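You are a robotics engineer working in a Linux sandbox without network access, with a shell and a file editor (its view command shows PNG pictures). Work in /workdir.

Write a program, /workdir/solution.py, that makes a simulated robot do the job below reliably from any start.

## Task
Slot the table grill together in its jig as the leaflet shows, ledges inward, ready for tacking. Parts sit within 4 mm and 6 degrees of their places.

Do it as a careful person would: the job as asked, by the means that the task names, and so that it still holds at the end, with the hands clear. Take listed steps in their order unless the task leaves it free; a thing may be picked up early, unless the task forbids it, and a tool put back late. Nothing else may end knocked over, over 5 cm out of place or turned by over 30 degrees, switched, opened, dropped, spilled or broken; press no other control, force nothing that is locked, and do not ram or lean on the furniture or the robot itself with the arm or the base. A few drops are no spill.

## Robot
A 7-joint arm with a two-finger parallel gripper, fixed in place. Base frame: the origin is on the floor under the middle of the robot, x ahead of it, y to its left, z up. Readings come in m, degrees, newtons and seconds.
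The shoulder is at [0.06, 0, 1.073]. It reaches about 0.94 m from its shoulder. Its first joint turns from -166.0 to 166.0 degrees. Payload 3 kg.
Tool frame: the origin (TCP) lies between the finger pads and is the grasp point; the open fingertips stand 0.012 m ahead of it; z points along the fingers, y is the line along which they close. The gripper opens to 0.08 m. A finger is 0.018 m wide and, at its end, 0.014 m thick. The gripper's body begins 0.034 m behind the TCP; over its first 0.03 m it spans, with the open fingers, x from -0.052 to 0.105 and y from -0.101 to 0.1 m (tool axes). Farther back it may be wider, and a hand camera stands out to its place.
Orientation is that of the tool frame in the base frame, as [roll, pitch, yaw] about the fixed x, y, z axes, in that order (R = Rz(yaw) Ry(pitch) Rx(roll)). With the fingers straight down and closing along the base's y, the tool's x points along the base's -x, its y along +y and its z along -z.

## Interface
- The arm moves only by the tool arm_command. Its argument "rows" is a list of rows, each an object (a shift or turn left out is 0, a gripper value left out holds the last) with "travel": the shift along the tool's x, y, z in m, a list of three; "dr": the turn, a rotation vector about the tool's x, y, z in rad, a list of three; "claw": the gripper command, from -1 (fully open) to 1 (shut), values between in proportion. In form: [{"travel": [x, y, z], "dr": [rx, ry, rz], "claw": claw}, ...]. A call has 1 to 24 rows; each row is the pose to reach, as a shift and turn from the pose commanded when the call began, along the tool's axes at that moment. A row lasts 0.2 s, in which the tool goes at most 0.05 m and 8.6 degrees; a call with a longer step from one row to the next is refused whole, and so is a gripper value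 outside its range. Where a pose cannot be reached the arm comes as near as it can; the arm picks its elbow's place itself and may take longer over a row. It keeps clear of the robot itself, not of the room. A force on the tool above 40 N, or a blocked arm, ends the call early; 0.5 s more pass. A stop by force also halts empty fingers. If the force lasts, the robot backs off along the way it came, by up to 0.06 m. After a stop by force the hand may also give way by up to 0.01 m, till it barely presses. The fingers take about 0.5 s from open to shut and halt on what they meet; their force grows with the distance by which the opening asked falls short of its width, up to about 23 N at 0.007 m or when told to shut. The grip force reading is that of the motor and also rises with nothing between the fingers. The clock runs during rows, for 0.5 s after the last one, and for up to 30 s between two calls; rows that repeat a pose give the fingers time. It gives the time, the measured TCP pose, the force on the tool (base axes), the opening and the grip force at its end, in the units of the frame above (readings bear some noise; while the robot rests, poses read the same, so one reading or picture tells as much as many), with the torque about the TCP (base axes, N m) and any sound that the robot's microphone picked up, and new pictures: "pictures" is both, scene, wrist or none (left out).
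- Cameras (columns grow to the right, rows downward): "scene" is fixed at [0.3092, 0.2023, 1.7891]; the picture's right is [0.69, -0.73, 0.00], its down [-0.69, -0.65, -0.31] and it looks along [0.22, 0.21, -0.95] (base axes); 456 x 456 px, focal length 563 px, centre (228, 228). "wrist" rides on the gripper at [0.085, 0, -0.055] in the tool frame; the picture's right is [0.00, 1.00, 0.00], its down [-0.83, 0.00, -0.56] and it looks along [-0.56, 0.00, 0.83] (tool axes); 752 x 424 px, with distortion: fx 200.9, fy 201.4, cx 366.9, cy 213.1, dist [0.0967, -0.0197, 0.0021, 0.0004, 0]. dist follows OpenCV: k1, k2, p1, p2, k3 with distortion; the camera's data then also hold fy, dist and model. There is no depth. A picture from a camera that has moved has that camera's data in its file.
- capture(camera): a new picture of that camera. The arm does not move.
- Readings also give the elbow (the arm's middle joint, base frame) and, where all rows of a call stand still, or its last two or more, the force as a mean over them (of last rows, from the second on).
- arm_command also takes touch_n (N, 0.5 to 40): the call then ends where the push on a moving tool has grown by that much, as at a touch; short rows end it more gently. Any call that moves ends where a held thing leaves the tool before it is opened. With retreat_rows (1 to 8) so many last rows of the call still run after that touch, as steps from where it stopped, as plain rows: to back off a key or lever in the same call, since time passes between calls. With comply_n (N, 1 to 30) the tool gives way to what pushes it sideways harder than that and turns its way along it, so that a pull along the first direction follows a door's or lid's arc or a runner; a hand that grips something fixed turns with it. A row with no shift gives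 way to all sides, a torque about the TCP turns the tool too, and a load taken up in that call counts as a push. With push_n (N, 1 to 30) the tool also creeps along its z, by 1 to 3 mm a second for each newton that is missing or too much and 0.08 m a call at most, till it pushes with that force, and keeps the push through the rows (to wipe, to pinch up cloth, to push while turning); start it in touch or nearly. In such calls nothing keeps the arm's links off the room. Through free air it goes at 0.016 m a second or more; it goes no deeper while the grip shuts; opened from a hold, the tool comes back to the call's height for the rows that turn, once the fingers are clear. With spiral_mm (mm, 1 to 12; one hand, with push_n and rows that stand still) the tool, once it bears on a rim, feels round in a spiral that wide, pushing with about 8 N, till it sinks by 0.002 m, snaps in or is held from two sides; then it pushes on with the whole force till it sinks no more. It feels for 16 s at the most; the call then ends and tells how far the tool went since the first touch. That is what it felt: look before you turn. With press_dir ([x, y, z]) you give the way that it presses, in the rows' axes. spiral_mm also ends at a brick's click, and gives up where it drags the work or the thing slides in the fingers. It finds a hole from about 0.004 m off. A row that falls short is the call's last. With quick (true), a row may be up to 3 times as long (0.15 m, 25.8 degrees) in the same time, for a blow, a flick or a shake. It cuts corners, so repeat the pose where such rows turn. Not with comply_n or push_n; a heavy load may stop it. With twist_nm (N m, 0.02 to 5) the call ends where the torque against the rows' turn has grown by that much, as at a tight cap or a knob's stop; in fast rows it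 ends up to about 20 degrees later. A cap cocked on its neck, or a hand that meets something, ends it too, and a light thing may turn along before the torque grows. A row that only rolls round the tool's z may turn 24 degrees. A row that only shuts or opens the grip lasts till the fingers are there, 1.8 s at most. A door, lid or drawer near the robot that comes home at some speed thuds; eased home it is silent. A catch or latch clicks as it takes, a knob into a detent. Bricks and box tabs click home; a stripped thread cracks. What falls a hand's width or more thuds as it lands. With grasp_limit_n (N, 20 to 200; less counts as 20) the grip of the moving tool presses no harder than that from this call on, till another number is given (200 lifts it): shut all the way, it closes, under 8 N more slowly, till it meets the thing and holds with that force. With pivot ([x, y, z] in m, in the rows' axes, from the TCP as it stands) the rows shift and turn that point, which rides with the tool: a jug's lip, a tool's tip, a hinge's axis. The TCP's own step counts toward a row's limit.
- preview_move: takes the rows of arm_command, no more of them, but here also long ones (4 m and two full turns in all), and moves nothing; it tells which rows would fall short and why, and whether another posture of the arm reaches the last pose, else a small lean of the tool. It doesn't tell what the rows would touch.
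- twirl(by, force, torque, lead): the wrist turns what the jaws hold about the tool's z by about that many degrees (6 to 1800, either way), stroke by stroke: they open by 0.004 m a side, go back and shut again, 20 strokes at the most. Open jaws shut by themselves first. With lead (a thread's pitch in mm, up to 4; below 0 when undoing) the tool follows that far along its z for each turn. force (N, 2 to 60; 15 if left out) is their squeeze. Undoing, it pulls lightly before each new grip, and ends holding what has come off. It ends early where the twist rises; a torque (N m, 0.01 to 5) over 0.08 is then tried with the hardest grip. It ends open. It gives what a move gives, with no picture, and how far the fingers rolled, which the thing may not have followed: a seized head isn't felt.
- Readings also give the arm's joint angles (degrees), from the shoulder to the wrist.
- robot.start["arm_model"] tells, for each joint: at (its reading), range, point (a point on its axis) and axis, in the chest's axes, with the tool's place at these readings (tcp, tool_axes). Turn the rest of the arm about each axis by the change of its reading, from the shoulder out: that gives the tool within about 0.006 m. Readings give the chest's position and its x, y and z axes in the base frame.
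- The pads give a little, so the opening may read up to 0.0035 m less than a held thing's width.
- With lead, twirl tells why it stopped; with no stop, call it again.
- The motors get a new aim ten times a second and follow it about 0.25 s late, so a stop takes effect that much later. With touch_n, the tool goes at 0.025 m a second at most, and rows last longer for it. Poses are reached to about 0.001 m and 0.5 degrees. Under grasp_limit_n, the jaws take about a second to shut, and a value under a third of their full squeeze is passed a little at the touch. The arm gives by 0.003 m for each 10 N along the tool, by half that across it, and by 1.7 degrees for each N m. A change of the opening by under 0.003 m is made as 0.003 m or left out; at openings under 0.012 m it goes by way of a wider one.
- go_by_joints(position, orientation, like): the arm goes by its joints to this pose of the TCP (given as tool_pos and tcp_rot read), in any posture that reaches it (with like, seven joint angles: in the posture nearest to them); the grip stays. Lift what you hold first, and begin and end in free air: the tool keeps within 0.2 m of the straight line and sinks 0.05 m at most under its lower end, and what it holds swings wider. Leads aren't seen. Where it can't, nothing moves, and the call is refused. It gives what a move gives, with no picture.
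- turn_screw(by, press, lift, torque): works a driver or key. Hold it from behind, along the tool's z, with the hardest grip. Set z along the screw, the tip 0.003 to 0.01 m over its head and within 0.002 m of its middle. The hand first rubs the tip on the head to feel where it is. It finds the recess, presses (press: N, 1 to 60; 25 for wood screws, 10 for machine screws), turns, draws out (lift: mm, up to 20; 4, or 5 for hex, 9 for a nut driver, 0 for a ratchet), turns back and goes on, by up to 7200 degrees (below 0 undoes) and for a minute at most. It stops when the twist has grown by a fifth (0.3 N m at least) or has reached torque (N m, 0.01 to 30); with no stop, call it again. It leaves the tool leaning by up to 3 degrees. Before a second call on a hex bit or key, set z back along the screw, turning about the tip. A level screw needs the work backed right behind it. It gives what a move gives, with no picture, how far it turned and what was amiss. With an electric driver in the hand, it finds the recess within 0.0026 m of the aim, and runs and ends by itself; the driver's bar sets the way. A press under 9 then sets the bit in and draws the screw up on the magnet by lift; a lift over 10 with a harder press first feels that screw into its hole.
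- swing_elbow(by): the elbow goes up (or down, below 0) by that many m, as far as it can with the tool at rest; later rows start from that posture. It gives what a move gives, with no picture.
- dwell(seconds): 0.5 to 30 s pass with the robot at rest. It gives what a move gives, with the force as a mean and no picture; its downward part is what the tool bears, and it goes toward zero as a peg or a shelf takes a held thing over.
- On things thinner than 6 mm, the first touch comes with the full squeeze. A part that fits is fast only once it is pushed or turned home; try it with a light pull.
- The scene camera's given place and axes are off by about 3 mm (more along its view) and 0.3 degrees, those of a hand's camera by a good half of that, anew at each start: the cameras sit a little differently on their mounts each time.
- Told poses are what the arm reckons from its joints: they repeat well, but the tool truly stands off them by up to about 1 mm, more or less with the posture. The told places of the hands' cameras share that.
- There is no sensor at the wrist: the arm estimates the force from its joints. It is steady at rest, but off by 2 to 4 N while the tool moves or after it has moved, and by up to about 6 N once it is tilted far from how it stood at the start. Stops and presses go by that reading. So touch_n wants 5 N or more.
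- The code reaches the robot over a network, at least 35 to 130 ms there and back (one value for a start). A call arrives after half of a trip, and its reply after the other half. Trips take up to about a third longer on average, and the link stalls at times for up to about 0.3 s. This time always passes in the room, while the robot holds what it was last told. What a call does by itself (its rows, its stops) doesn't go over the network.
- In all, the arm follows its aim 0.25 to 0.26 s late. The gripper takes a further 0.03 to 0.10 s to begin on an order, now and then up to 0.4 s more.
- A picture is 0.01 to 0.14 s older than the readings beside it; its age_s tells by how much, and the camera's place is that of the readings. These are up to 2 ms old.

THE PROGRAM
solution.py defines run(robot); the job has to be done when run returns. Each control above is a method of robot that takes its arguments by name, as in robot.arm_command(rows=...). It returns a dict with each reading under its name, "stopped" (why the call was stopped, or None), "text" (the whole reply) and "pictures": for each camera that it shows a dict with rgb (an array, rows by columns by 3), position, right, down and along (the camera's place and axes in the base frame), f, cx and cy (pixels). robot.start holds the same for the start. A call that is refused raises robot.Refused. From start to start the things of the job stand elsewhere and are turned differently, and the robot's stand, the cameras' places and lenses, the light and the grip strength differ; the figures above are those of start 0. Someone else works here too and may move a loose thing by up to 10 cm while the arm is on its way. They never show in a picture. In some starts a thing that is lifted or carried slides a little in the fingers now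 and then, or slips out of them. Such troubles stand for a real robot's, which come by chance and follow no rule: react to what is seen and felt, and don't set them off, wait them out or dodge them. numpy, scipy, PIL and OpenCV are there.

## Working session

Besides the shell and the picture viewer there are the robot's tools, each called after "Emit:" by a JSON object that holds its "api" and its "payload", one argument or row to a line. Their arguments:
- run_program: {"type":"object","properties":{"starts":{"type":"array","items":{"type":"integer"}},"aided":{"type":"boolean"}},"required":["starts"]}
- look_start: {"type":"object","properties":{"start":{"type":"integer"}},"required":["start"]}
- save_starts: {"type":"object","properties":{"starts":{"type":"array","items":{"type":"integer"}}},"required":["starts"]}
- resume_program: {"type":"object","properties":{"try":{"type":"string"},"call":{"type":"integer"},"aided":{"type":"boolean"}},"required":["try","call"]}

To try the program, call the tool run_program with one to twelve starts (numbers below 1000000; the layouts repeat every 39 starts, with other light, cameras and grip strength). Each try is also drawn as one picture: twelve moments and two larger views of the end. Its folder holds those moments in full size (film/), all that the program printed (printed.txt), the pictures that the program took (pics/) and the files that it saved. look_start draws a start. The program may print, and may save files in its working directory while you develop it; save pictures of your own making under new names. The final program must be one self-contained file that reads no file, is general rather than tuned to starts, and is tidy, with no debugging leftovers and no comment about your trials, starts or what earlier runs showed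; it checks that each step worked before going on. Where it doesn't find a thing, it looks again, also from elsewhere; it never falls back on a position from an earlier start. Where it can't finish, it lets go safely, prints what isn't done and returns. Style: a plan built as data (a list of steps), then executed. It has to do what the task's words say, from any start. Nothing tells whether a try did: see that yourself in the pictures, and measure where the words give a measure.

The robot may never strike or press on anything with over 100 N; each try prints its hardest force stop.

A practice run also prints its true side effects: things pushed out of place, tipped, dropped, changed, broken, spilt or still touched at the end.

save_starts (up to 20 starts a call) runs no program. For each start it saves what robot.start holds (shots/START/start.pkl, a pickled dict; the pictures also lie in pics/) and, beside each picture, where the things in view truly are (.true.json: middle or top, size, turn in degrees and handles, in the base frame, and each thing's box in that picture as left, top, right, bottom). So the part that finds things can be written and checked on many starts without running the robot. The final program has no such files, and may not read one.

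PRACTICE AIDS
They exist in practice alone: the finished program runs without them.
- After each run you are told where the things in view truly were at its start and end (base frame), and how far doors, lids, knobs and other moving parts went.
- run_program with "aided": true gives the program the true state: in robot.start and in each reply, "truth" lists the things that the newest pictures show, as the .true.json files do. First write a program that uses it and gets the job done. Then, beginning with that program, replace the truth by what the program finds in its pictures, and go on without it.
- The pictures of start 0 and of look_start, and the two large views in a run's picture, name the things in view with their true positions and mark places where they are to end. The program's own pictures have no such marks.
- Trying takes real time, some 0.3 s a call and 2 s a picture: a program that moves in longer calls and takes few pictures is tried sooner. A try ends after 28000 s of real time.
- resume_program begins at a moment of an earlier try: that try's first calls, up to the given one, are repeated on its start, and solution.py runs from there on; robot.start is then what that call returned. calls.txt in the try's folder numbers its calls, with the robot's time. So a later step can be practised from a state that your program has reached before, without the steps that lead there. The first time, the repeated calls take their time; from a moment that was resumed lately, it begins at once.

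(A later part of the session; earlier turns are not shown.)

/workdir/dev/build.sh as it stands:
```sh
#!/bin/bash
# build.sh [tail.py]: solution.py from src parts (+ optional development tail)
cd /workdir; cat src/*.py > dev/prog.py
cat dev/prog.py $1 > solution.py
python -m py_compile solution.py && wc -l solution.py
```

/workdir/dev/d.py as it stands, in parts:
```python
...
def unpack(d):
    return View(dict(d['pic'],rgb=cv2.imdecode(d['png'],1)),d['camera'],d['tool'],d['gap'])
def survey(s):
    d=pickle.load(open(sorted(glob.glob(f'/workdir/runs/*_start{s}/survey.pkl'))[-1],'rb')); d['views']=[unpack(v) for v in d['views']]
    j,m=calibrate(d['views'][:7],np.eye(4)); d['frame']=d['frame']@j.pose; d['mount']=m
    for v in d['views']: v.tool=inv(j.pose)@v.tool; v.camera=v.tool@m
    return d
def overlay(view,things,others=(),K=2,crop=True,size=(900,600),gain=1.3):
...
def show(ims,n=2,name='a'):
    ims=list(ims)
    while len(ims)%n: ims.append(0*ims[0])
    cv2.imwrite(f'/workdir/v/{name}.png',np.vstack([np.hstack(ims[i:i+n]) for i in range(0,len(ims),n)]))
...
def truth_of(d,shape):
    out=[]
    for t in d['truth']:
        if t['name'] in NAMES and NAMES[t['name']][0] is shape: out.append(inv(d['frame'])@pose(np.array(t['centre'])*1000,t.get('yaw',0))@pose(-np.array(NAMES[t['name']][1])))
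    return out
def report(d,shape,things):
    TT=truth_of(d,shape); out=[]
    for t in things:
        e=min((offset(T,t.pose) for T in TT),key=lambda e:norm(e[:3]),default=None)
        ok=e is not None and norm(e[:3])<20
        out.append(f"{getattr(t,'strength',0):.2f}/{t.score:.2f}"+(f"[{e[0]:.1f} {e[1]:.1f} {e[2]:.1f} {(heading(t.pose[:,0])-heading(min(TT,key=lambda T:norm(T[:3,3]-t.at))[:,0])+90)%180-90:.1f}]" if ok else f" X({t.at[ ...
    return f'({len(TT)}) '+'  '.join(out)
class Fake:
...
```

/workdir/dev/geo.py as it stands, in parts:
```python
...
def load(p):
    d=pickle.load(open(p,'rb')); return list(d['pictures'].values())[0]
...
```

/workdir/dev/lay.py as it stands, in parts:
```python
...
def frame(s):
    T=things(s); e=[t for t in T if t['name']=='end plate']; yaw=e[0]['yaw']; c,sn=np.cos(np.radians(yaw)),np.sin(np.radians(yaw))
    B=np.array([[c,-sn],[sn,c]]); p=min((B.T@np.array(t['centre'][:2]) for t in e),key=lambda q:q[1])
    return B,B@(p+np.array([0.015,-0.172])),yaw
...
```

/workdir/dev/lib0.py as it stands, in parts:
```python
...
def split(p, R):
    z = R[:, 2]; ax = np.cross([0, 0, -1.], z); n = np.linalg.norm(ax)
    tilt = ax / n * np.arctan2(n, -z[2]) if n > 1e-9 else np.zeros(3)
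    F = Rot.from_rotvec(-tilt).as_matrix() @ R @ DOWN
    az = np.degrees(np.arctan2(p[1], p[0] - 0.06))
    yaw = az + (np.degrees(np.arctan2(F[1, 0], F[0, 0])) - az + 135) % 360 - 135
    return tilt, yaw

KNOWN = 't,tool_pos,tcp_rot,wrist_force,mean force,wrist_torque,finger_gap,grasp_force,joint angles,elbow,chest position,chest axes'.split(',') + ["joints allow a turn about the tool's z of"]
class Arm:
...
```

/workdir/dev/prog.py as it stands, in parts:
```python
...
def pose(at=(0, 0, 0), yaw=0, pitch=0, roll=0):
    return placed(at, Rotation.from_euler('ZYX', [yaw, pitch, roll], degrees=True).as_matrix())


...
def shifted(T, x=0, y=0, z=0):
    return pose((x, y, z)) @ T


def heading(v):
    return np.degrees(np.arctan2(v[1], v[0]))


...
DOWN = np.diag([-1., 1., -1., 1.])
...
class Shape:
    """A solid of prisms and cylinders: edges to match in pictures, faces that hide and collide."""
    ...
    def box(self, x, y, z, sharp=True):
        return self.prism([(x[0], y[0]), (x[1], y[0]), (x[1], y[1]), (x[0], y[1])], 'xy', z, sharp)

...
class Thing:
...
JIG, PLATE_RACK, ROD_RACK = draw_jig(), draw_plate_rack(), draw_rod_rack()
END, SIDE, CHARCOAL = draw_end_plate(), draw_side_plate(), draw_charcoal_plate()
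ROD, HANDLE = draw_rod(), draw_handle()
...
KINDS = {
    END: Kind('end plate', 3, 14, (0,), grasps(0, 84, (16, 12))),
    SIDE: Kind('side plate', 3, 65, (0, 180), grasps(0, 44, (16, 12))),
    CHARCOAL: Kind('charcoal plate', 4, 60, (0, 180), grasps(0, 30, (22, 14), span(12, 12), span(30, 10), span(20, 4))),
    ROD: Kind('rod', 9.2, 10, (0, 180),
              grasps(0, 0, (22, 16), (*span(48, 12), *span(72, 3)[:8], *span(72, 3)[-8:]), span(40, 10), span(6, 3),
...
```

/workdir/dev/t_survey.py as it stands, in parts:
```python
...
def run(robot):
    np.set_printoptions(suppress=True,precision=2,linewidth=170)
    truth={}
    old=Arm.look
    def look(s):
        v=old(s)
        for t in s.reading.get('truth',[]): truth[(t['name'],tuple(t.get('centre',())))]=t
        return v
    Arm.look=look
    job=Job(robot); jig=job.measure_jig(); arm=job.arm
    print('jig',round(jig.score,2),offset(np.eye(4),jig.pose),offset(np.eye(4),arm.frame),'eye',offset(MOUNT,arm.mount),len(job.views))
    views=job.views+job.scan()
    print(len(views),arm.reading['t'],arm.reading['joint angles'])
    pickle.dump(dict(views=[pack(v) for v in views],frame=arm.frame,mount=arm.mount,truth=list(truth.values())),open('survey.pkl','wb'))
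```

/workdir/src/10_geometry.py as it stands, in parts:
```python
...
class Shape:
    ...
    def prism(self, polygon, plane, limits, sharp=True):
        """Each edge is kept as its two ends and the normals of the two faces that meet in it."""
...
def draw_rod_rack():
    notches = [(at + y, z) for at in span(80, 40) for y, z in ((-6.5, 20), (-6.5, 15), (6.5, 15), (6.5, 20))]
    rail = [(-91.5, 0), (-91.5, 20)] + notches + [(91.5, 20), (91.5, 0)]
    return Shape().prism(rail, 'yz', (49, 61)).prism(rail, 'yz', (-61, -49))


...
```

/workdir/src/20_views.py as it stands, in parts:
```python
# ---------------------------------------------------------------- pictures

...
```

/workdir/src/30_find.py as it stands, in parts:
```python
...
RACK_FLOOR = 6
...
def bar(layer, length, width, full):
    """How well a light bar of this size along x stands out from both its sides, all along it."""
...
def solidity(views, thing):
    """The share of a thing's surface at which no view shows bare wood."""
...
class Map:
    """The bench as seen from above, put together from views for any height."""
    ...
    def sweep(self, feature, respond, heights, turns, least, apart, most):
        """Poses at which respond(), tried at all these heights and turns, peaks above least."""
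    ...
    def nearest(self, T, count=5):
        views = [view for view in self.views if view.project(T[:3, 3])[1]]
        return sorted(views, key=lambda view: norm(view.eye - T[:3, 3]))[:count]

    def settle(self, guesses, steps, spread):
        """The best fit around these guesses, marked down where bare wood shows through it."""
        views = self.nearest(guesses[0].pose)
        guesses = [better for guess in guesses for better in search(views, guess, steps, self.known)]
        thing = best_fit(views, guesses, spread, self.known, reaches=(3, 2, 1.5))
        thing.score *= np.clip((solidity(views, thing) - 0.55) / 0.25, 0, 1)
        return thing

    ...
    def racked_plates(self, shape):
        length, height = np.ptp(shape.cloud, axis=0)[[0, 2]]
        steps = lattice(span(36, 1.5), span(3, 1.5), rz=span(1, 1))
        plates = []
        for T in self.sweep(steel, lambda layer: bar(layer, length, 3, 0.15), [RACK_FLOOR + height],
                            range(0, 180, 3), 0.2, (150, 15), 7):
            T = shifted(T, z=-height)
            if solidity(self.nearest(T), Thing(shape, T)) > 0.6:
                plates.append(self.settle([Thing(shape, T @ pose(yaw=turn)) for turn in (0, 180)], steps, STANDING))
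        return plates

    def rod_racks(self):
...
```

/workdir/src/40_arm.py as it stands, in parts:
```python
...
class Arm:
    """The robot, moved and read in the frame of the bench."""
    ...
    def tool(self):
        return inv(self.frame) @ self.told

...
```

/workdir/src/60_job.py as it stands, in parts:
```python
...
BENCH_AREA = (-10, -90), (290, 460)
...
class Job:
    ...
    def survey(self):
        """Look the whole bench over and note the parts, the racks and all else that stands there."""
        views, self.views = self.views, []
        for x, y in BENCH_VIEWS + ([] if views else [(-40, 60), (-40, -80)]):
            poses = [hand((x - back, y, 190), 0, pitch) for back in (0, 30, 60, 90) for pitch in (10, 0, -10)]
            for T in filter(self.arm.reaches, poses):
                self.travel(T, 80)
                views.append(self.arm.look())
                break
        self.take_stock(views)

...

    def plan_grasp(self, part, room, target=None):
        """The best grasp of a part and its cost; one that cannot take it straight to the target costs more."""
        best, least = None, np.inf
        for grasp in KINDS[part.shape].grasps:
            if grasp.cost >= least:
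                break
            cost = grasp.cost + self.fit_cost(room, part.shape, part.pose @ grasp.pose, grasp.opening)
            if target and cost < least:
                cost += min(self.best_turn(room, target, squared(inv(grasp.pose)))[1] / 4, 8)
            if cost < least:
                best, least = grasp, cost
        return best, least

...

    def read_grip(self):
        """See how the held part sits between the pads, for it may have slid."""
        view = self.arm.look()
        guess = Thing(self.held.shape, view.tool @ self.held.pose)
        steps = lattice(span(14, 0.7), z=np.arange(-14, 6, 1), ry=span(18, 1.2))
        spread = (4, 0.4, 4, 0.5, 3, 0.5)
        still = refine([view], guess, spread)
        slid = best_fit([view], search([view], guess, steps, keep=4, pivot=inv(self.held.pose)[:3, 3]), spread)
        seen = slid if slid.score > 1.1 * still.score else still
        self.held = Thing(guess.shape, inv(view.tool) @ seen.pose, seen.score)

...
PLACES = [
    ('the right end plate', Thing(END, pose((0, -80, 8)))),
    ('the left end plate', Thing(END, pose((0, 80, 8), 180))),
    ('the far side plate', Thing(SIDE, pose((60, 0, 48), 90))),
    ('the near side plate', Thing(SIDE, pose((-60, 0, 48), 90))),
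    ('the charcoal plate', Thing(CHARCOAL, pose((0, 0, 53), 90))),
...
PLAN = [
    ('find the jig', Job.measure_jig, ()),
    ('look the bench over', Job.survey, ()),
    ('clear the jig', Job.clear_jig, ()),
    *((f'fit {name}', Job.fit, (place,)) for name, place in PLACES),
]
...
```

```bash
cd /workdir && ls -la runs/010_start0 runs/011_start0; cat runs/010_start0/printed.txt | head -20; cat runs/011_start0/printed.txt | head; cat > dev/e1.py <<'EOF'
from d import *
for s in (0,24,7,35):
    d=survey(s); m=Map(d['views'],*BENCH_AREA)
    for shape in (END,SIDE):
        length, height = np.ptp(shape.cloud, axis=0)[[0, 2]]
        t0=time.time()
        P=m.sweep(steel, lambda layer: bar(layer, length, 3, 0.15), [RACK_FLOOR + height], range(0, 180, 3), 0.1, (150, 15), 9)
        print(s,KINDS[shape].name,[(int(T[0,3]),int(T[1,3]),int(heading(T[:,0])),round(solidity(m.nearest(T),Thing(shape,shifted(T,z=-height))),2)) for T in P])
        print('    ',report(d,shape,m.racked_plates(shape)),round(time.time()-t0,1))
EOF
cd dev && python e1.py
```

```text
runs/010_start0:
total 784
drwxr-xr-x  4 agent agent   4096 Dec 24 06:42 .
drwxr-xr-x 14 agent agent   4096 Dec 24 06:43 ..
drwxr-xr-x  2 agent agent   4096 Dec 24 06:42 film
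-rw-r--r--  1 agent agent 737027 Jan  1  1970 film.png
-rw-r--r--  1 agent agent      5 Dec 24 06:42 hand.pkl
drwxr-xr-x  2 agent agent   4096 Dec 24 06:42 pics
-rw-r--r--  1 agent agent    157 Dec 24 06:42 printed.txt
-rw-r--r--  1 agent agent  38927 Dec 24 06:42 solution.py

runs/011_start0:
total 3372
drwxr-xr-x  4 agent agent    4096 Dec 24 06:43 .
drwxr-xr-x 14 agent agent    4096 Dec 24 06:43 ..
-rw-r--r--  1 agent agent     208 Jan  1  1970 calls.txt
drwxr-xr-x  2 agent agent    4096 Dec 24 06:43 film
-rw-r--r--  1 agent agent  890766 Jan  1  1970 film.png
-rw-r--r--  1 agent agent 2497111 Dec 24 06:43 hand.pkl
drwxr-xr-x  2 agent agent    4096 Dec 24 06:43 pics
-rw-r--r--  1 agent agent       0 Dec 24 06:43 printed.txt
-rw-r--r--  1 agent agent   38795 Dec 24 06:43 solution.py
x it found no way there; nothing moved
y it found no way there; nothing moved
-x it found no way there; nothing moved
z it found no way there; nothing moved
0 end plate [(-32, 241, 0, np.float64(0.8)), (-2, 204, 0, np.float64(0.94)), (-94, -138, 171, np.float64(0.11)), (-160, -246, 0, np.float64(0.1)), (-158, -220, 0, np.float64(0.12)), (3, 160, 0, np.float64(0.79)), (101, -475, 89, np.float64(0.18)), (-163, -154, 0, np.float64(0.11)), (-164, -330, 0, np.float64(0.35))]
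     (2) 0.00/0.17 X(-33,244,6,-0)  0.00/0.50[0.1 0.3 0.9 -0.0]  0.00/0.64[0.3 -0.4 0.9 -0.0] 6.5
0 side plate [(-13, 253, 0, np.float64(0.98)), (12, 204, 0, np.float64(0.76)), (-148, -141, 0, np.float64(0.09)), (-154, -331, 0, np.float64(0.32)), (-106, -184, 3, np.float64(0.06)), (-106, -216, 3, np.float64(0.07)), (-154, -171, 0, np.float64(0.07)), (-32, 297, 0, np.float64(0.91)), (-2, 189, 0, np.float64(0.47))]
     (2) 0.00/0.38[0.4 0.4 0.5 0.1]  0.00/0.14 X(-24,204,7,-0) 3.5
24 end plate [(-37, 241, 0, np.float64(0.72)), (-220, -195, 92, np.float64(0.38)), (-10, 204, 0, np.float64(0.94)), (102, -475, 89, np.float64(0.21)), (-49, 276, 0, np.float64(0.72)), (-160, -295, 0, np.float64(0.24)), (-160, -319, 0, np.float64(0.35)), (2, 160, 0, np.float64(0.8)), (-164, -205, 0, np.float64(0.12))]
     (2) 0.00/0.07 X(-22,241,6,-1)  0.00/0.45[-1.0 1.2 1.0 0.1]  0.00/0.09 X(-43,276,7,-179) 5.2
24 side plate [(-28, 253, 0, np.float64(0.92)), (-220, -184, 89, np.float64(0.44)), (-34, 297, 0, np.float64(0.89)), (0, 189, 0, np.float64(0.39)), (9, 204, 0, np.float64(0.75)), (-133, -315, 3, np.float64(0.32)), (-104, -280, 3, np.float64(0.31)), (-295, -67, 89, np.float64(1.0)), (-164, -391, 3, np.float64(0.57))]
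     (2) 0.00/0.37[-0.8 0.3 0.8 0.2]  0.00/0.47[-0.7 0.7 0.9 0.1]  0.00/0.11 X(-1,205,6,0) 4.0
7 end plate [(-37, 241, 0, np.float64(0.63)), (-46, 276, 0, np.float64(0.63)), (-11, 204, 0, np.float64(0.95)), (3, 160, 0, np.float64(0.78)), (102, -477, 89, np.float64(0.18)), (-10, -330, 168, np.float64(0.0)), (-170, -310, 72, np.float64(0.17)), (33, 45, 9, np.float64(0.48)), (-226, 19, 0, np.float64(0.36))]
     (2) 0.00/0.06 X(-31,242,7,1)  0.00/0.02 X(-41,277,6,-180)  0.00/0.44[-0.2 0.3 0.9 0.1]  0.00/0.68[0.1 0.3 0.9 0.0] 5.3
7 side plate [(-19, 253, 0, np.float64(0.89)), (-31, 295, 0, np.float64(0.88)), (2, 189, 0, np.float64(0.24)), (8, 204, 0, np.float64(0.78)), (-1, -340, 168, np.float64(0.0)), (-160, -306, 72, np.float64(0.12)), (27, -3, 6, np.float64(0.65)), (8, -300, 168, np.float64(0.0)), (-148, -205, 72, np.float64(0.02))]
     (2) 0.00/0.40[-0.4 0.3 0.6 0.1]  0.00/0.50[0.1 -0.0 0.6 0.1]  0.00/0.12 X(-1,205,6,-180)  0.00/0.08 X(12,-4,6,7) 4.9
35 end plate [(-37, 241, 0, np.float64(0.84)), (-226, -223, 92, np.float64(0.47)), (264, -312, 89, np.float64(0.14)), (3, 160, 0, np.float64(0.81)), (-8, 204, 0, np.float64(0.93)), (101, -475, 89, np.float64(0.21)), (-1, -325, 174, np.float64(0.0)), (-188, -108, 174, np.float64(0.23)), (-46, 276, 0, np.float64(0.85))]
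     (2) 0.00/0.13 X(-31,244,7,0)  0.00/0.49[-0.3 0.5 0.1 0.1]  0.00/0.35[-0.2 0.1 -0.1 0.1] 5.2
35 side plate [(-227, -216, 92, np.float64(0.57)), (-28, 253, 0, np.float64(0.94)), (11, -336, 174, np.float64(0.01)), (9, 204, 0, np.float64(0.77)), (-175, -114, 174, np.float64(0.28)), (-7, 297, 0, np.float64(0.98)), (11, 121, 171, np.float64(0.23)), (-2, 187, 0, np.float64(0.68)), (-298, -1, 89, np.float64(1.0))]
     (2) 0.00/0.27[0.6 0.5 0.1 0.0]  0.00/0.11 X(1,203,6,0)  0.00/0.34[-0.4 0.0 0.0 0.2] 3.9
```

```bash
cd /workdir && sed -i 's/range(0, 180, 3), 0.2, (150, 15), 7)/range(0, 180, 3), 0.15, (150, 15), 14)/' src/30_find.py && cat > dev/t_log.py <<'EOF'


# ======== development tail
import pickle,time,functools,traceback
np.set_printoptions(suppress=True,precision=1,linewidth=190)
LOG=[]; VIEWS=[]; STACK=[]; STATE={}
def pack(v):
    return dict(png=cv2.imencode('.png',v.rgb)[1],camera=v.camera,tool=v.tool,gap=v.gap,pic=dict(f=v.focal[0],fy=v.focal[1],cx=v.centre[0],cy=v.centre[1],dist=v.distortion))
SHAPES=dict(JIG=JIG,END=END,SIDE=SIDE,CHARCOAL=CHARCOAL,ROD=ROD,HANDLE=HANDLE,ROD_RACK=ROD_RACK,PLATE_RACK=PLATE_RACK)
def sname(sh): return next(k for k,v in SHAPES.items() if v is sh)
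def fp(T): return '('+' '.join(f'{v:.1f}' for v in T[:3,3])+' | '+' '.join(f'{v:.1f}' for v in Rotation.from_matrix(T[:3,:3]).as_euler('ZYX',degrees=True))+')'
def ft(T): return 'tool'+fp(T@DOWN)
def fmt(a):
    if isinstance(a,Thing): return f'{sname(a.shape)}{fp(a.pose)}s{a.score:.2f}'
    if isinstance(a,Grasp): return f'G{fp(a.pose@DOWN)} o{a.opening} c{a.cost:.1f}'
    if isinstance(a,np.ndarray) and a.shape==(4,4): return fp(a)
    if isinstance(a,(list,tuple)): return '['+', '.join(fmt(x) for x in a)+']'
    if isinstance(a,View): return f'v{getattr(a,"n","?")}'
    if isinstance(a,(float,np.floating)): return f'{a:.2f}'
    if isinstance(a,Room): return 'room'
    return str(a)
def log(*a):
    job=STATE.get('job'); LOG.append(f"{job.arm.reading['t'] if job else 0:6.1f} c{STATE.get('calls',0):<4d}"+' '*len(STACK)+' '.join(str(x) for x in a))
def things_of(job):
    f=lambda L:[(sname(t.shape),t.pose.copy(),t.score) for t in L]
    return dict(fixtures=f(job.fixtures),loose=f(job.loose),fitted=[(job.places.index(p),t.pose.copy()) for p,t in job.fitted.items()],held=f([job.held]) if job.held else None)
def wrap(cls,name,enter=True,after=None):
    if not hasattr(cls,name): return
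    old=getattr(cls,name)
    @functools.wraps(old)
    def new(self,*a,**k):
        if enter: log(name,*map(fmt,a),*(f'{x}={fmt(y)}' for x,y in k.items()))
        STACK.append(name); t0=time.process_time()
        try: r=old(self,*a,**k)
        except Exception as e:
            STACK.pop(); log(name,'!!',type(e).__name__,e); raise
        STACK.pop(); dt=time.process_time()-t0
        if r is not None or after or dt>3: log(name,*([] if enter else map(fmt,a)),'->',fmt(r),after(self,*a) if after else '',f'cpu {dt:.0f}' if dt>3 else '')
        return r
    setattr(cls,name,new)
_init=Job.__init__
def init(self,*a,**k): _init(self,*a,**k); STATE['job']=self
Job.__init__=init
_look=Arm.look
def look(self,*a,**k):
    v=_look(self,*a,**k); v.n=len(VIEWS); job=STATE['job']
    VIEWS.append(dict(pack(v),stack=list(STACK),t=self.reading['t'],truth=self.reading.get('truth'),frame=self.frame.copy(),mount=self.mount.copy(),**things_of(job)))
    log('look',v.n,ft(v.tool),f'gap {v.gap:.1f}'); return v
Arm.look=look
_cmd=Arm.command
def cmd(self,rows,**o):
    _cmd(self,rows,**o); STATE['calls']=STATE.get('calls',0)+1; r=self.reading
    if r['stopped'] or 'sound' in r['text'] or 'heard' in r['text']: log('   STOP',r['stopped'],ft(self.tool),'F',r['wrist_force'],f'gap {self.gap:.1f}',[l for l in r['text'].split('\n') if 'sound' in l or 'heard' in l])
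    elif STATE.get('verbose',1) and not o.get('pictures'): log('   .',len(rows),ft(self.tool),'F',r['wrist_force'],f"gap {self.gap:.1f} {r['grasp_force']}N J",[int(j) for j in r['joint angles']])
Arm.command=cmd
for n in 'measure_jig survey clear_jig fit take pick put hover lay_aside recover lower mesh_side_plate release check locate feel_to line_up inspect_all rescue push_rod'.split(): wrap(Job,n)
wrap(Job,'take_stock',False,lambda j,v:'\n'+'\n'.join('              '+fmt(t) for t in j.things))
wrap(Job,'read_grip',False,lambda j,*a:fmt(j.held))
wrap(Job,'inspect',False,lambda j,p,*a:fmt(j.fitted.get(p)))
wrap(Job,'plan_grasp',False)
PLAN[:]=[(n,getattr(Job,a.__name__),x) for n,a,x in PLAN]
_run=run
def run(robot):
    t0=time.process_time()
    try: _run(robot)
    except Exception: print(traceback.format_exc())
    job=STATE['job']; print('time',job.arm.reading['t'],'cpu',round(time.process_time()-t0),'views',len(VIEWS),'calls',STATE.get('calls'))
    open('log.txt','w').write('\n'.join(LOG))
    pickle.dump(dict(views=VIEWS,frame=job.arm.frame,mount=job.arm.mount,clutter=job.clutter,bench=job.bench),open('views.pkl','wb'))
EOF
dev/build.sh dev/t_log.py
```

```text
1469 solution.py
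```

Emit:
{"api": "run_program", "payload": {
  "starts": [0],
  "aided": true
}}

```text
start 0: the program ran to its end; ended at 131 s after 55 calls; force stops 0; side effects: grill rod2 is still touched; picture: runs/012_start0/film.png
truly, at the start (base frame, m): end plate middle [0.358, 0.568, 0.798], turned 45.0 degrees; side plate middle [0.296, 0.631, 0.778], turned 45.0 degrees; grill handle middle [0.287, 0.408, 0.752], turned 55.0 degrees; end plate middle [0.388, 0.538, 0.798], turned 45.0 degrees; side plate middle [0.326, 0.6, 0.778], turned 45.0 degrees; grill handle middle [0.364, 0.333, 0.752], turned -104.0 degrees; charcoal plate middle [0.758, 0.31, 0.754], turned 8.0 degrees; grill rod middle [0.541, 0.237, 0.76], turned 45.0 degrees; grill rod middle [0.569, 0.209, 0.76], turned 45.0 degrees; grill rod middle [0.528, 0.421, 0.753], turned 153.0 degrees; grill rod middle [0.609, 0.509, 0.751], turned 177.0 degrees; grill rod middle [0.661, 0.105, 0.745], turned -135.0 degrees; short mitred tube middle [0.698, 0.059, 0.75], turned 45.0 degrees
truly, at the end (base frame, m): end plate middle [0.358, 0.568, 0.798], turned 45.0 degrees; side plate middle [0.296, 0.631, 0.778], turned 45.0 degrees; grill handle middle [0.287, 0.408, 0.752], turned 55.0 degrees; end plate middle [0.388, 0.538, 0.798], turned 45.0 degrees; side plate middle [0.326, 0.6, 0.778], turned 45.0 degrees; grill handle middle [0.364, 0.333, 0.752], turned -104.0 degrees; charcoal plate middle [0.758, 0.31, 0.754], turned 8.0 degrees; grill rod middle [0.541, 0.237, 0.76], turned 45.0 degrees; grill rod middle [0.569, 0.209, 0.76], turned 45.0 degrees; grill rod middle [0.575, 0.167, 0.876], turned 45.0 degrees; grill rod middle [0.609, 0.509, 0.751], turned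 177.0 degrees; grill rod middle [0.661, 0.105, 0.745], turned -135.0 degrees; short mitred tube middle [0.698, 0.059, 0.75], turned 45.0 degrees; short mitred tube middle [0.735, 0.022, 0.75], turned 45.0 degrees; long mitred tube middle [0.822, 0.182, 0.75], turned 45.0 degrees; locating peg middle [0.757, -0.042, 0.772], turned -45.0 degrees
()
    ~~~~~~~~~~~~~~^^
  File "solution.py", line 1434, in new
    try: r=old(self,*a,**k)
           ~~~^^^^^^^^^^^^^
  File "solution.py", line 1302, in lay_aside
    if self.put(spot, 22 if shape in (END, SIDE) else 8):
       ~~~~~~~~^^^^^^^^^^^^^^^^^^^^^^^^^^^^^^^^^^^^^^^^^
  File "solution.py", line 1434, in new
    try: r=old(self,*a,**k)
           ~~~^^^^^^^^^^^^^
  File "solution.py", line 1264, in put
    T = self.hover(target, entry)
  File "solution.py", line 1434, in new
    try: r=old(self,*a,**k)
           ~~~^^^^^^^^^^^^^
  File "solution.py", line 1208, in hover
    self.travel(self.tool_for(shifted(T, z=entry + 25)))
    ~~~~~~~~~~~^^^^^^^^^^^^^^^^^^^^^^^^^^^^^^^^^^^^^^^^^
  File "solution.py", line 1143, in travel
    arm.move(stop, gap=gap if i else None)
    ~~~~~~~~^^^^^^^^^^^^^^^^^^^^^^^^^^^^^^
  File "solution.py", line 845, in move
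    raise Trouble(f'the arm fell short of its goal ({stopped or "out of reach"})')
<run_path>.Trouble: the arm fell short of its goal (out of reach)

During handling of the above exception, another exception occurred:

Traceback (most recent call last):
  File "solution.py", line 1465, in run
    try: _run(robot)
         ~~~~^^^^^^^
  File "solution.py", line 1396, in run
    job.recover()
    ~~~~~~~~~~~^^
  File "solution.py", line 1434, in new
    try: r=old(self,*a,**k)
           ~~~^^^^^^^^^^^^^
  File "solution.py", line 1363, in recover
    self.lay_aside()
    ~~~~~~~~~~~~~~^^
  File "solution.py", line 1434, in new
    try: r=old(self,*a,**k)
           ~~~^^^^^^^^^^^^^
  File "solution.py", line 1302, in lay_aside
    if self.put(spot, 22 if shape in (END, SIDE) else 8):
       ~~~~~~~~^^^^^^^^^^^^^^^^^^^^^^^^^^^^^^^^^^^^^^^^^
  File "solution.py", line 1434, in new
    try: r=old(self,*a,**k)
           ~~~^^^^^^^^^^^^^
  File "solution.py", line 1264, in put
    T = self.hover(target, entry)
  File "solution.py", line 1434, in new
    try: r=old(self,*a,**k)
           ~~~^^^^^^^^^^^^^
  File "solution.py", line 1208, in hover
    self.travel(self.tool_for(shifted(T, z=entry + 25)))
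    ~~~~~~~~~~~^^^^^^^^^^^^^^^^^^^^^^^^^^^^^^^^^^^^^^^^^
  File "solution.py", line 1143, in travel
    arm.move(stop, gap=gap if i else None)
    ~~~~~~~~^^^^^^^^^^^^^^^^^^^^^^^^^^^^^^
  File "solution.py", line 845, in move
    raise Trouble(f'the arm fell short of its goal ({stopped or "out of reach"})')
<run_path>.Trouble: the arm fell short of its goal (out of reach)

time 130.6 cpu 38 views 18 calls 54
```

```bash
cd /workdir && cat runs/012_start0/log.txt | cut -c1-220; tail -5 runs/012_start0/calls.txt
```

```text
   0.0 c0   measure_jig
   3.4 c1       . 13 tool(-59.5 0.3 300.6 | -0.0 0.0 -0.0) F [0.0, -1.8, -1.7] gap 80.0 0.1N J [26, 6, 17, 115, -2, 58, 0]
   5.0 c2       . 5 tool(0.4 0.2 200.2 | -0.0 0.0 -0.0) F [0.3, -0.3, 1.0] gap 80.0 0.1N J [28, 23, 15, 107, -8, 50, 3]
   5.9 c3    look 0 tool(0.2 0.1 200.0 | 0.0 0.0 0.0) gap 80.0
  10.2 c4       . 18 tool(0.3 0.4 170.2 | -90.0 27.9 0.0) F [1.0, -1.2, 0.6] gap 80.0 0.0N J [26, 28, 12, 104, 27, 54, 64]
  11.0 c5    look 1 tool(0.2 0.4 170.1 | -89.9 27.8 0.0) gap 80.0
  12.8 c6       . 6 tool(0.7 0.4 151.0 | -90.2 -0.2 -0.1) F [0.5, -1.3, -0.4] gap 80.0 0.1N J [43, 27, 0, 108, 0, 44, 89]
  13.6 c7    look 2 tool(0.6 0.4 150.9 | -90.2 -0.2 -0.2) gap 80.0
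  17.2 c8       . 15 tool(0.5 -0.3 149.9 | 0.1 0.1 -0.1) F [-0.8, -1.5, -0.5] gap 80.0 0.1N J [28, 28, 15, 108, -10, 44, 5]
  18.1 c9    look 3 tool(0.6 -0.2 150.0 | -0.0 0.0 -0.1) gap 80.0
  21.6 c10      . 14 tool(0.4 -0.4 150.2 | 90.1 0.2 -0.0) F [0.1, -1.5, 0.4] gap 80.0 0.1N J [14, 31, 31, 107, -22, 46, -77]
  22.5 c11   look 4 tool(0.4 -0.1 150.1 | 90.0 0.2 -0.0) gap 80.0
  24.4 c12      . 6 tool(0.7 0.1 170.6 | 90.1 27.9 -0.2) F [-0.5, -0.6, -1.5] gap 80.0 0.1N J [31, 29, 21, 104, -45, 59, -57]
  25.2 c13   look 5 tool(0.6 0.2 170.6 | 90.2 27.9 -0.2) gap 80.0
  29.4 c14      . 18 tool(0.1 -0.0 149.4 | -179.8 0.1 0.2) F [-0.7, -1.2, -0.2] gap 80.0 0.1N J [3, 36, 43, 107, -33, 49, -161]
  30.2 c15   look 6 tool(0.3 0.2 149.9 | -179.9 0.1 0.3) gap 80.0
  30.2 c15  survey
  38.3 c16      . 24 tool(26.6 -253.0 184.8 | 22.9 8.1 3.6) F [0.3, -0.5, -0.4] gap 80.0 0.1N J [15, 44, 11, 73, -11, 71, -38]
  39.7 c17      . 4 tool(29.7 -289.3 189.8 | 0.0 9.9 0.1) F [-0.6, -0.5, 0.1] gap 80.0 0.0N J [16, 48, 6, 64, -9, 76, -20]
  40.6 c18   look 7 tool(29.7 -289.3 190.1 | 0.2 9.8 0.0) gap 80.0
  42.6 c19      . 7 tool(-140.4 -329.8 190.4 | 0.2 9.7 0.0) F [0.7, -1.4, -0.8] gap 80.0 0.0N J [6, 23, 5, 107, -8, 58, -28]
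  43.4 c20   look 8 tool(-140.1 -329.7 190.2 | 0.2 9.9 0.0) gap 80.0
  45.9 c21      . 9 tool(-149.9 -89.9 189.6 | 0.1 9.8 0.0) F [1.7, -1.7, -0.2] gap 80.0 0.0N J [18, 7, 14, 130, -5, 52, -8]
  46.7 c22   look 9 tool(-149.8 -90.0 189.7 | 0.2 9.8 0.0) gap 80.0
  49.1 c23      . 9 tool(-149.8 160.2 189.5 | 0.1 9.8 0.0) F [-0.1, -0.7, -0.6] gap 80.0 0.0N J [33, 9, 27, 128, -2, 52, 17]
  49.9 c24   look 10 tool(-149.8 159.9 189.6 | 0.2 9.8 0.1) gap 80.0
  52.0 c25      . 6 tool(-9.9 199.5 189.4 | 0.0 10.1 0.0) F [0.7, -0.6, 0.8] gap 80.0 0.2N J [40, 33, 23, 93, -11, 65, 22]
  52.8 c26   look 11 tool(-10.0 199.5 189.5 | 0.1 10.0 -0.1) gap 80.0
  55.8 c27      . 11 tool(60.3 -129.8 189.9 | 0.0 10.0 0.0) F [1.0, 0.1, 0.4] gap 80.0 0.0N J [23, 44, 15, 72, -12, 74, -5]
  56.6 c28   look 12 tool(60.3 -129.8 189.9 | 0.1 10.0 -0.1) gap 80.0
  58.6 c29      . 7 tool(60.9 60.3 190.1 | 0.0 10.0 -0.1) F [0.2, -1.1, -0.2] gap 80.0 0.0N J [34, 41, 18, 78, -12, 72, 9]
  59.5 c30   look 13 tool(60.8 60.1 189.9 | 0.1 10.0 -0.0) gap 80.0
  59.5 c30   take_stock [v0, v1, v2, v3, v4, v5, v6, v7, v8, v9, v10, v11, v12, v13] -> None 
              JIG(0.0 0.0 0.0 | 0.0 0.0 0.0)s0.00
              PLATE_RACK(-20.1 160.1 6.6 | -0.1 -0.0 -0.0)s0.00
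              PLATE_RACK(-20.2 203.1 6.6 | 0.0 -0.0 0.0)s0.00
              PLATE_RACK(-19.8 297.3 6.6 | 180.0 0.1 -0.2)s0.00
              PLATE_RACK(-19.8 254.6 6.5 | -180.0 -0.0 -0.3)s0.00
              END(-20.1 160.1 6.6 | -0.1 -0.0 -0.0)s0.64
              END(-20.2 203.1 6.6 | 0.0 -0.0 0.0)s0.50
              SIDE(-19.8 297.3 6.6 | 180.0 0.1 -0.2)s0.47
              SIDE(-19.8 254.6 6.5 | -180.0 -0.0 -0.3)s0.38
              ROD(-3.3 -16.7 13.1 | 108.3 0.2 0.0)s1.00
              ROD(-125.5 -154.5 20.4 | -0.2 0.0 0.0)s1.00
              ROD(-125.5 -194.5 20.4 | -0.1 -0.0 0.0)s1.00
              ROD(116.7 -11.6 12.1 | 131.8 -5.5 0.0)s0.98
              ROD(-134.5 -332.5 5.8 | 0.2 -0.1 0.0)s0.93
              HANDLE(-208.2 141.5 0.2 | 9.9 0.0 -0.0)s0.55
              HANDLE(-161.1 50.3 0.3 | -149.7 -0.2 -0.1)s0.40
              CHARCOAL(79.7 -256.6 -0.5 | 143.1 0.2 -0.1)s0.68 cpu 24
  59.5 c30  survey -> None  cpu 24
  59.5 c30  clear_jig
  59.5 c30   plan_grasp ROD(-125.5 -154.5 20.4 | -0.2 0.0 0.0)s1.00 room -> [G(0.0 0.0 5.5 | 0.0 0.0 0.0) o22 c0.0, 0.00]  
  59.5 c30   plan_grasp ROD(-125.5 -194.5 20.4 | -0.1 -0.0 0.0)s1.00 room -> [G(0.0 0.0 5.5 | 0.0 0.0 0.0) o22 c0.0, 0.00]  
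  59.5 c30   take ROD(-3.3 -16.7 13.1 | 108.3 0.2 0.0)s1.00
  59.5 c30    locate ROD(-3.3 -16.7 13.1 | 108.3 0.2 0.0)s1.00
  83.7 c31        . 6 tool(-55.2 -33.8 145.2 | 0.0 -0.2 0.1) F [0.4, -1.2, -0.3] gap 80.0 0.0N J [21, 21, 18, 120, -10, 38, 1]
  84.5 c32     look 14 tool(-55.0 -33.7 145.2 | 0.0 -0.1 0.0) gap 80.0
  86.2 c33        . 5 tool(48.7 1.1 144.5 | 0.0 -0.0 0.0) F [-1.1, -0.5, -0.8] gap 80.0 0.2N J [28, 36, 17, 95, -13, 49, 6]
  87.2 c34     look 15 tool(48.9 1.2 144.7 | 0.0 -0.0 0.0) gap 80.0
  87.2 c34    locate -> ROD(-3.7 -15.9 13.9 | 108.4 0.1 -0.0)s1.00  
  87.2 c34    plan_grasp ROD(-3.7 -15.9 13.9 | 108.4 0.1 -0.0)s1.00 room None -> [G(0.0 0.0 8.3 | 0.0 0.0 0.0) o22 c0.5, 0.47]  
  87.2 c34    pick ROD(-3.7 -15.9 13.9 | 108.4 0.1 -0.0)s1.00 G(0.0 0.0 8.3 | 0.0 0.0 0.0) o22 c0.5
  92.5 c35        . 17 tool(-3.6 -15.9 145.3 | 108.5 0.2 0.1) F [-0.7, -0.8, 0.0] gap 22.4 0.1N J [7, 33, 37, 108, -27, 47, -94]
  94.1 c36        . 5 tool(-3.2 -15.8 62.2 | 108.3 0.2 0.1) F [-0.1, -1.1, 1.1] gap 22.4 0.1N J [12, 42, 31, 106, -33, 40, -90]
  94.9 c37        . 1 tool(-3.4 -15.9 61.9 | 108.3 0.2 0.1) F [0.0, -1.2, 0.8] gap 22.4 0.0N J [12, 42, 31, 106, -33, 40, -90]
  97.7 c38        . 11 tool(-3.5 -16.0 22.0 | 108.3 0.2 0.1) F [0.7, -0.3, 0.1] gap 22.4 0.1N J [14, 47, 28, 105, -35, 37, -89]
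  98.9 c39        . 2 tool(-3.6 -16.1 22.0 | 108.3 0.2 0.1) F [0.8, -0.4, 0.0] gap 9.0 23.3N J [14, 47, 28, 105, -35, 37, -89]
 100.7 c40        . 6 tool(-3.6 -15.7 51.8 | 108.3 0.2 0.1) F [0.0, -1.7, -1.2] gap 9.0 23.2N J [12, 43, 30, 106, -34, 39, -90]
 100.7 c40   lay_aside
 100.7 c40    plan_grasp ROD(-125.0 -55.0 5.0 | 90.0 0.0 0.0)s0.00 room -> [G(-73.7 0.0 9.7 | 0.0 -10.0 0.0) o22 c6.9, 7.42]  cpu 3
 100.7 c40    plan_grasp ROD(-150.0 -230.0 5.0 | 0.0 0.0 0.0)s0.00 room -> [G(0.0 0.0 8.3 | 0.0 0.0 0.0) o16 c1.5, 3.11]  
 100.7 c40    put ROD(-150.0 -230.0 5.0 | 0.0 0.0 0.0)s0.00 8
 100.7 c40     hover ROD(-150.0 -230.0 5.0 | 0.0 0.0 0.0)s0.00 8
 106.2 c41         . 5 tool(-4.1 -16.0 147.7 | 108.3 0.2 0.1) F [-0.6, -0.8, -1.4] gap 9.0 23.0N J [7, 33, 37, 108, -27, 47, -94]
 110.2 c42         . 17 tool(-150.4 -229.9 147.8 | 0.2 -0.1 0.1) F [0.6, -0.7, 0.3] gap 9.0 22.6N J [0, 15, 17, 128, -7, 36, -22]
 111.8 c43         . 5 tool(-149.6 -229.4 46.2 | -0.1 -0.1 0.0) F [-0.7, -1.5, 0.2] gap 9.0 22.7N J [3, 29, 12, 127, -14, 24, -16]
 112.7 c44       look 16 tool(-149.9 -229.5 46.1 | -0.1 0.0 0.0) gap 9.0
 112.7 c44      read_grip -> None ROD(0.1 0.2 8.4 | -179.9 0.2 -180.0)s0.66 
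 112.7 c44     hover -> (-150.0 -230.0 5.0 | 0.0 0.0 0.0)  
 112.7 c44     line_up (-150.0 -230.0 16.0 | 0.0 0.0 0.0)
 115.1 c45         . 5 tool(-149.3 -233.3 29.0 | -0.3 -0.1 -0.1) F [0.1, -5.5, 8.3] gap 9.0 23.1N J [4, 32, 11, 126, -15, 22, -16]
 115.9 c46         . 1 tool(-149.3 -233.2 29.0 | -0.3 -0.2 -0.4) F [7.0, -8.0, 6.8] gap 9.0 23.4N J [4, 32, 11, 126, -15, 22, -15]
 115.9 c46     line_up !! Trouble the arm fell short of its goal (out of reach)
 115.9 c46     hover ROD(-150.0 -230.0 5.0 | 0.0 0.0 0.0)s0.00 8
 117.6 c47         . 5 tool(-149.6 -227.4 144.1 | 0.1 0.4 0.0) F [-0.3, -1.0, -1.9] gap 9.0 22.8N J [0, 16, 17, 128, -8, 36, -21]
 117.6 c47     hover !! Trouble the arm fell short of its goal (out of reach)
 117.6 c47    put !! Trouble the arm fell short of its goal (out of reach)
 117.6 c47   lay_aside !! Trouble the arm fell short of its goal (out of reach)
 117.6 c47  clear_jig !! Trouble the arm fell short of its goal (out of reach)
 117.6 c47  recover
 117.6 c47   lay_aside
 117.6 c47    plan_grasp ROD(-125.0 -55.0 5.0 | 90.0 0.0 0.0)s0.00 room -> [G(-73.7 0.0 9.7 | 0.0 -10.0 0.0) o22 c6.9, 7.42]  cpu 3
 117.6 c47    plan_grasp ROD(-150.0 -230.0 5.0 | 0.0 0.0 0.0)s0.00 room -> [G(0.0 0.0 8.3 | 0.0 0.0 0.0) o16 c1.5, 3.11]  
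 117.6 c47    put ROD(-150.0 -230.0 5.0 | 0.0 0.0 0.0)s0.00 8
 117.6 c47     hover ROD(-150.0 -230.0 5.0 | 0.0 0.0 0.0)s0.00 8
 122.1 c48         . 1 tool(-149.2 -227.7 148.9 | 0.2 0.4 -0.1) F [0.7, -1.2, -1.9] gap 9.0 23.2N J [0, 15, 17, 128, -8, 36, -21]
 122.9 c49         . 1 tool(-149.3 -230.2 148.3 | 0.2 0.4 -0.1) F [-0.1, -0.7, -1.7] gap 9.0 22.9N J [0, 16, 17, 128, -8, 37, -21]
 124.5 c50         . 5 tool(-149.6 -230.9 46.0 | 0.2 -0.0 -0.1) F [-0.3, -1.9, -0.8] gap 9.0 23.3N J [3, 29, 12, 127, -14, 24, -17]
 125.3 c51       look 17 tool(-149.7 -230.9 46.2 | 0.2 -0.0 -0.1) gap 9.0
 125.3 c51      read_grip -> None ROD(0.0 0.2 8.4 | 179.9 -0.1 180.0)s0.71 
 125.3 c51     hover -> (-150.0 -230.0 5.0 | 0.0 0.0 0.0)  
 125.3 c51     line_up (-150.0 -230.0 16.0 | 0.0 0.0 0.0)
 127.9 c52         . 5 tool(-149.0 -233.3 28.6 | -0.1 -0.2 -0.5) F [2.4, -6.1, 8.1] gap 9.0 22.7N J [5, 32, 10, 126, -16, 22, -15]
 128.7 c53         . 1 tool(-149.0 -233.3 28.6 | -0.3 -0.4 -0.4) F [7.2, -6.9, 7.4] gap 9.0 22.9N J [4, 32, 11, 126, -15, 22, -15]
 128.7 c53     line_up !! Trouble the arm fell short of its goal (out of reach)
 128.7 c53     hover ROD(-150.0 -230.0 5.0 | 0.0 0.0 0.0)s0.00 8
 130.6 c54         . 6 tool(-150.5 -227.8 144.7 | -0.1 -0.2 0.0) F [0.2, -1.3, -0.5] gap 9.0 23.3N J [0, 16, 17, 129, -8, 35, -21]
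 130.6 c54     hover !! Trouble the arm fell short of its goal (out of reach)
 130.6 c54    put !! Trouble the arm fell short of its goal (out of reach)
 130.6 c54   lay_aside !! Trouble the arm fell short of its goal (out of reach)
 130.6 c54  recover !! Trouble the arm fell short of its goal (out of reach)
51 124.5 s arm_command
52 125.3 s arm_command
53 127.9 s arm_command
54 128.7 s arm_command
55 130.6 s arm_command
```

```bash
cd /workdir/dev && rm -f ../v/a.png && cat > e2.py <<'EOF'
from d import *
d=survey(35)
R=Thing(Shape(creases=True).box((-49,49),(-10,10),(0,8)),pose((-125,-235,0)))
R2=Thing(ROD_RACK,pose((-125,-235,0)))
vs=Map(d['views'],*BENCH_AREA).nearest(R.pose,4)
show([overlay(v,[R,R2],K=4,size=(700,450),gain=1.8) for v in vs])
EOF
python e2.py
```

```text
(no output)
```

View /workdir/v/a.png

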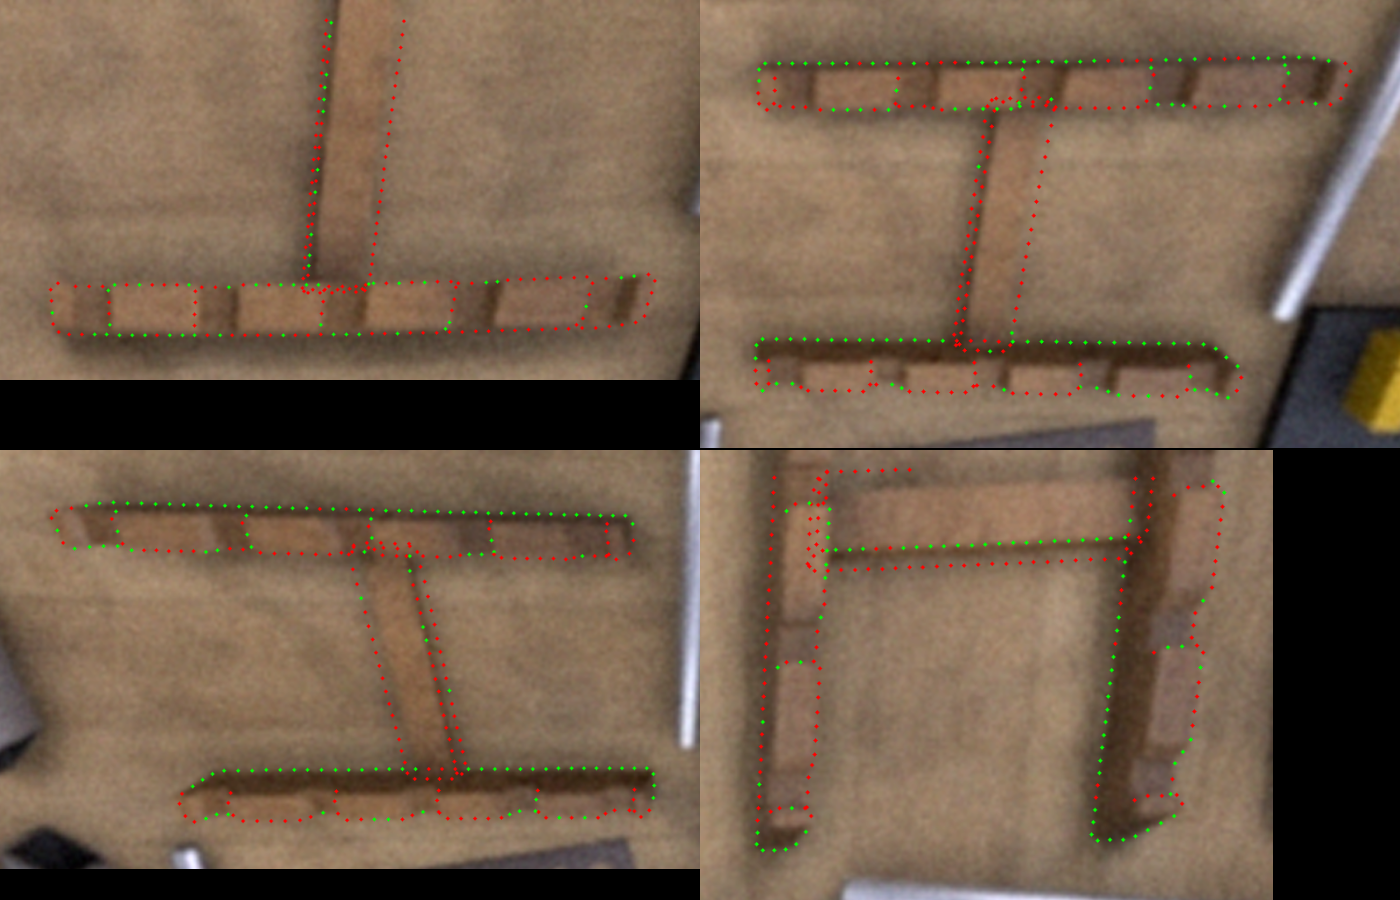

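```bash
cd /workdir && python - <<'EOF'
import re
def sub(f,a,b,n=1):
    s=open(f).read(); assert s.count(a)>=1,(f,a); open(f,'w').write(s.replace(a,b) if n==0 else s.replace(a,b,n))
sub('src/10_geometry.py',"return Shape().prism(rail, 'yz', (49, 61)).prism(rail, 'yz', (-61, -49))","return Shape().prism(rail, 'yz', (49, 61)).prism(rail, 'yz', (-61, -49)).box((-49, 49), (-10, 10), (0, 8))")
sub('src/30_find.py',"""        thing.score *= np.clip((solidity(views, thing) - 0.55) / 0.25, 0, 1)
""","""        if thing.shape is not ROD_RACK:
            thing.score *= np.clip((solidity(views, thing) - 0.55) / 0.25, 0, 1)
""")
sub('src/30_find.py','marked down where bare wood shows through it','marked down where bare wood shows through steel')
EOF
cat > dev/sub.py <<'EOF'
def sub(f,a,b):
    import glob
    f=glob.glob(f'/workdir/src/{f}*.py')[0]; s=open(f).read(); assert s.count(a)==1,(s.count(a),f,a); open(f,'w').write(s.replace(a,b))
def between(f,a,b,new):
    import glob
    f=glob.glob(f'/workdir/src/{f}*.py')[0]; s=open(f).read(); assert s.count(a)==1,(s.count(a),a); i=s.index(a); j=s.index(b,i+1) if b else len(s); open(f,'w').write(s[:i]+new+s[j:])
EOF
cat >> dev/d.py <<'EOF'
SHAPES=dict(JIG=JIG,END=END,SIDE=SIDE,CHARCOAL=CHARCOAL,ROD=ROD,HANDLE=HANDLE,ROD_RACK=ROD_RACK,PLATE_RACK=PLATE_RACK)
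def sname(sh): return next(k for k,v in SHAPES.items() if v is sh)
def fp(T): return '('+' '.join(f'{v:.1f}' for v in T[:3,3])+' | '+' '.join(f'{v:.1f}' for v in Rotation.from_matrix(T[:3,:3]).as_euler('ZYX',degrees=True))+')'
def fmt(a): return f'{sname(a.shape)}{fp(a.pose)}s{a.score:.2f}' if isinstance(a,Thing) else '['+', '.join(map(fmt,a))+']'
class Run:
    def __init__(s,name):
        s.dir=sorted(glob.glob(f'/workdir/runs/{name}' if '_' in str(name) else f'/workdir/runs/*_start{name}'))[-1]
        s.d=pickle.load(open(s.dir+'/views.pkl','rb')); s.raw=s.d['views']; s.frame=s.d['frame']; s.mount=s.d['mount']
    def view(s,n):
        r=s.raw[n]; v=unpack(r); v.tool=inv(s.frame)@r['frame']@v.tool; v.camera=v.tool@s.mount; return v
    def views(s,ns): return [s.view(n) for n in ns]
    def survey(s):
        n=0
        while n<len(s.raw) and s.raw[n]['stack'][0] in('measure_jig','survey') : n+=1
        return s.views([i for i in range(n) if 'spot_jig' not in s.raw[i]['stack']])
    def things(s,n,kinds=('fixtures','loose','fitted')):
        r=s.raw[n]; out=[]
        for k in kinds: out+=[Thing(PLACES[t[0]][1].shape if k=='fitted' else SHAPES[t[0]],t[1]) for t in r[k]]
        return out
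    def held(s,n):
        h=s.raw[n]['held'][0]; return Thing(SHAPES[h[0]],s.view(n).tool@h[1])
    def truth(s,n,shape): return truth_of(dict(truth=s.raw[n]['truth'],frame=s.frame),shape)
    def job(s,n):
        j=Job(Fake(),[p for _,p in PLACES]); j.arm.frame=s.frame; j.arm.mount=s.mount; r=s.raw[n]
        j.fixtures=s.things(n,['fixtures']); j.loose=s.things(n,['loose']); j.fitted={PLACES[i][1]:Thing(PLACES[i][1].shape,T) for i,T in r['fitted']}
        j.clutter=r.get('clutter',s.d['clutter']); j.bench=s.d['bench']; j.arm.aim=s.frame@s.view(n).tool; return j
EOF
dev/build.sh dev/t_log.py; cd dev; cat > e3.py <<'EOF'
from d import *
for s in (0,24,7,35,-1):
    V=survey(s)['views'] if s>=0 else Run(0).survey()
    m=Map(V,*BENCH_AREA)
    print(s,fmt(m.rod_racks()))
EOF
python e3.py
```

```text
1470 solution.py
0 [ROD_RACK(-125.6 -236.8 0.2 | 0.1 0.1 0.0)s0.43, ROD_RACK(-215.1 292.5 -0.2 | 90.5 0.0 -0.0)s0.10]
24 [ROD_RACK(-125.5 -235.0 0.3 | 0.0 0.0 -0.1)s0.38, ROD_RACK(-215.1 292.3 0.0 | 90.6 -0.2 -0.0)s0.08]
7 [ROD_RACK(-125.2 -234.3 0.0 | 0.0 -0.1 -0.0)s0.48, ROD_RACK(-215.5 298.8 -0.1 | 91.0 0.1 0.1)s0.11]
35 [ROD_RACK(-125.0 -234.1 0.3 | -0.0 -0.1 0.0)s0.25, ROD_RACK(-239.1 292.2 0.2 | 90.6 -0.1 -0.2)s0.10]
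-1 [ROD_RACK(-125.6 -236.8 0.2 | 0.1 0.1 -0.1)s0.42, ROD_RACK(-215.1 292.4 -0.1 | 90.6 0.1 -0.0)s0.10]
```

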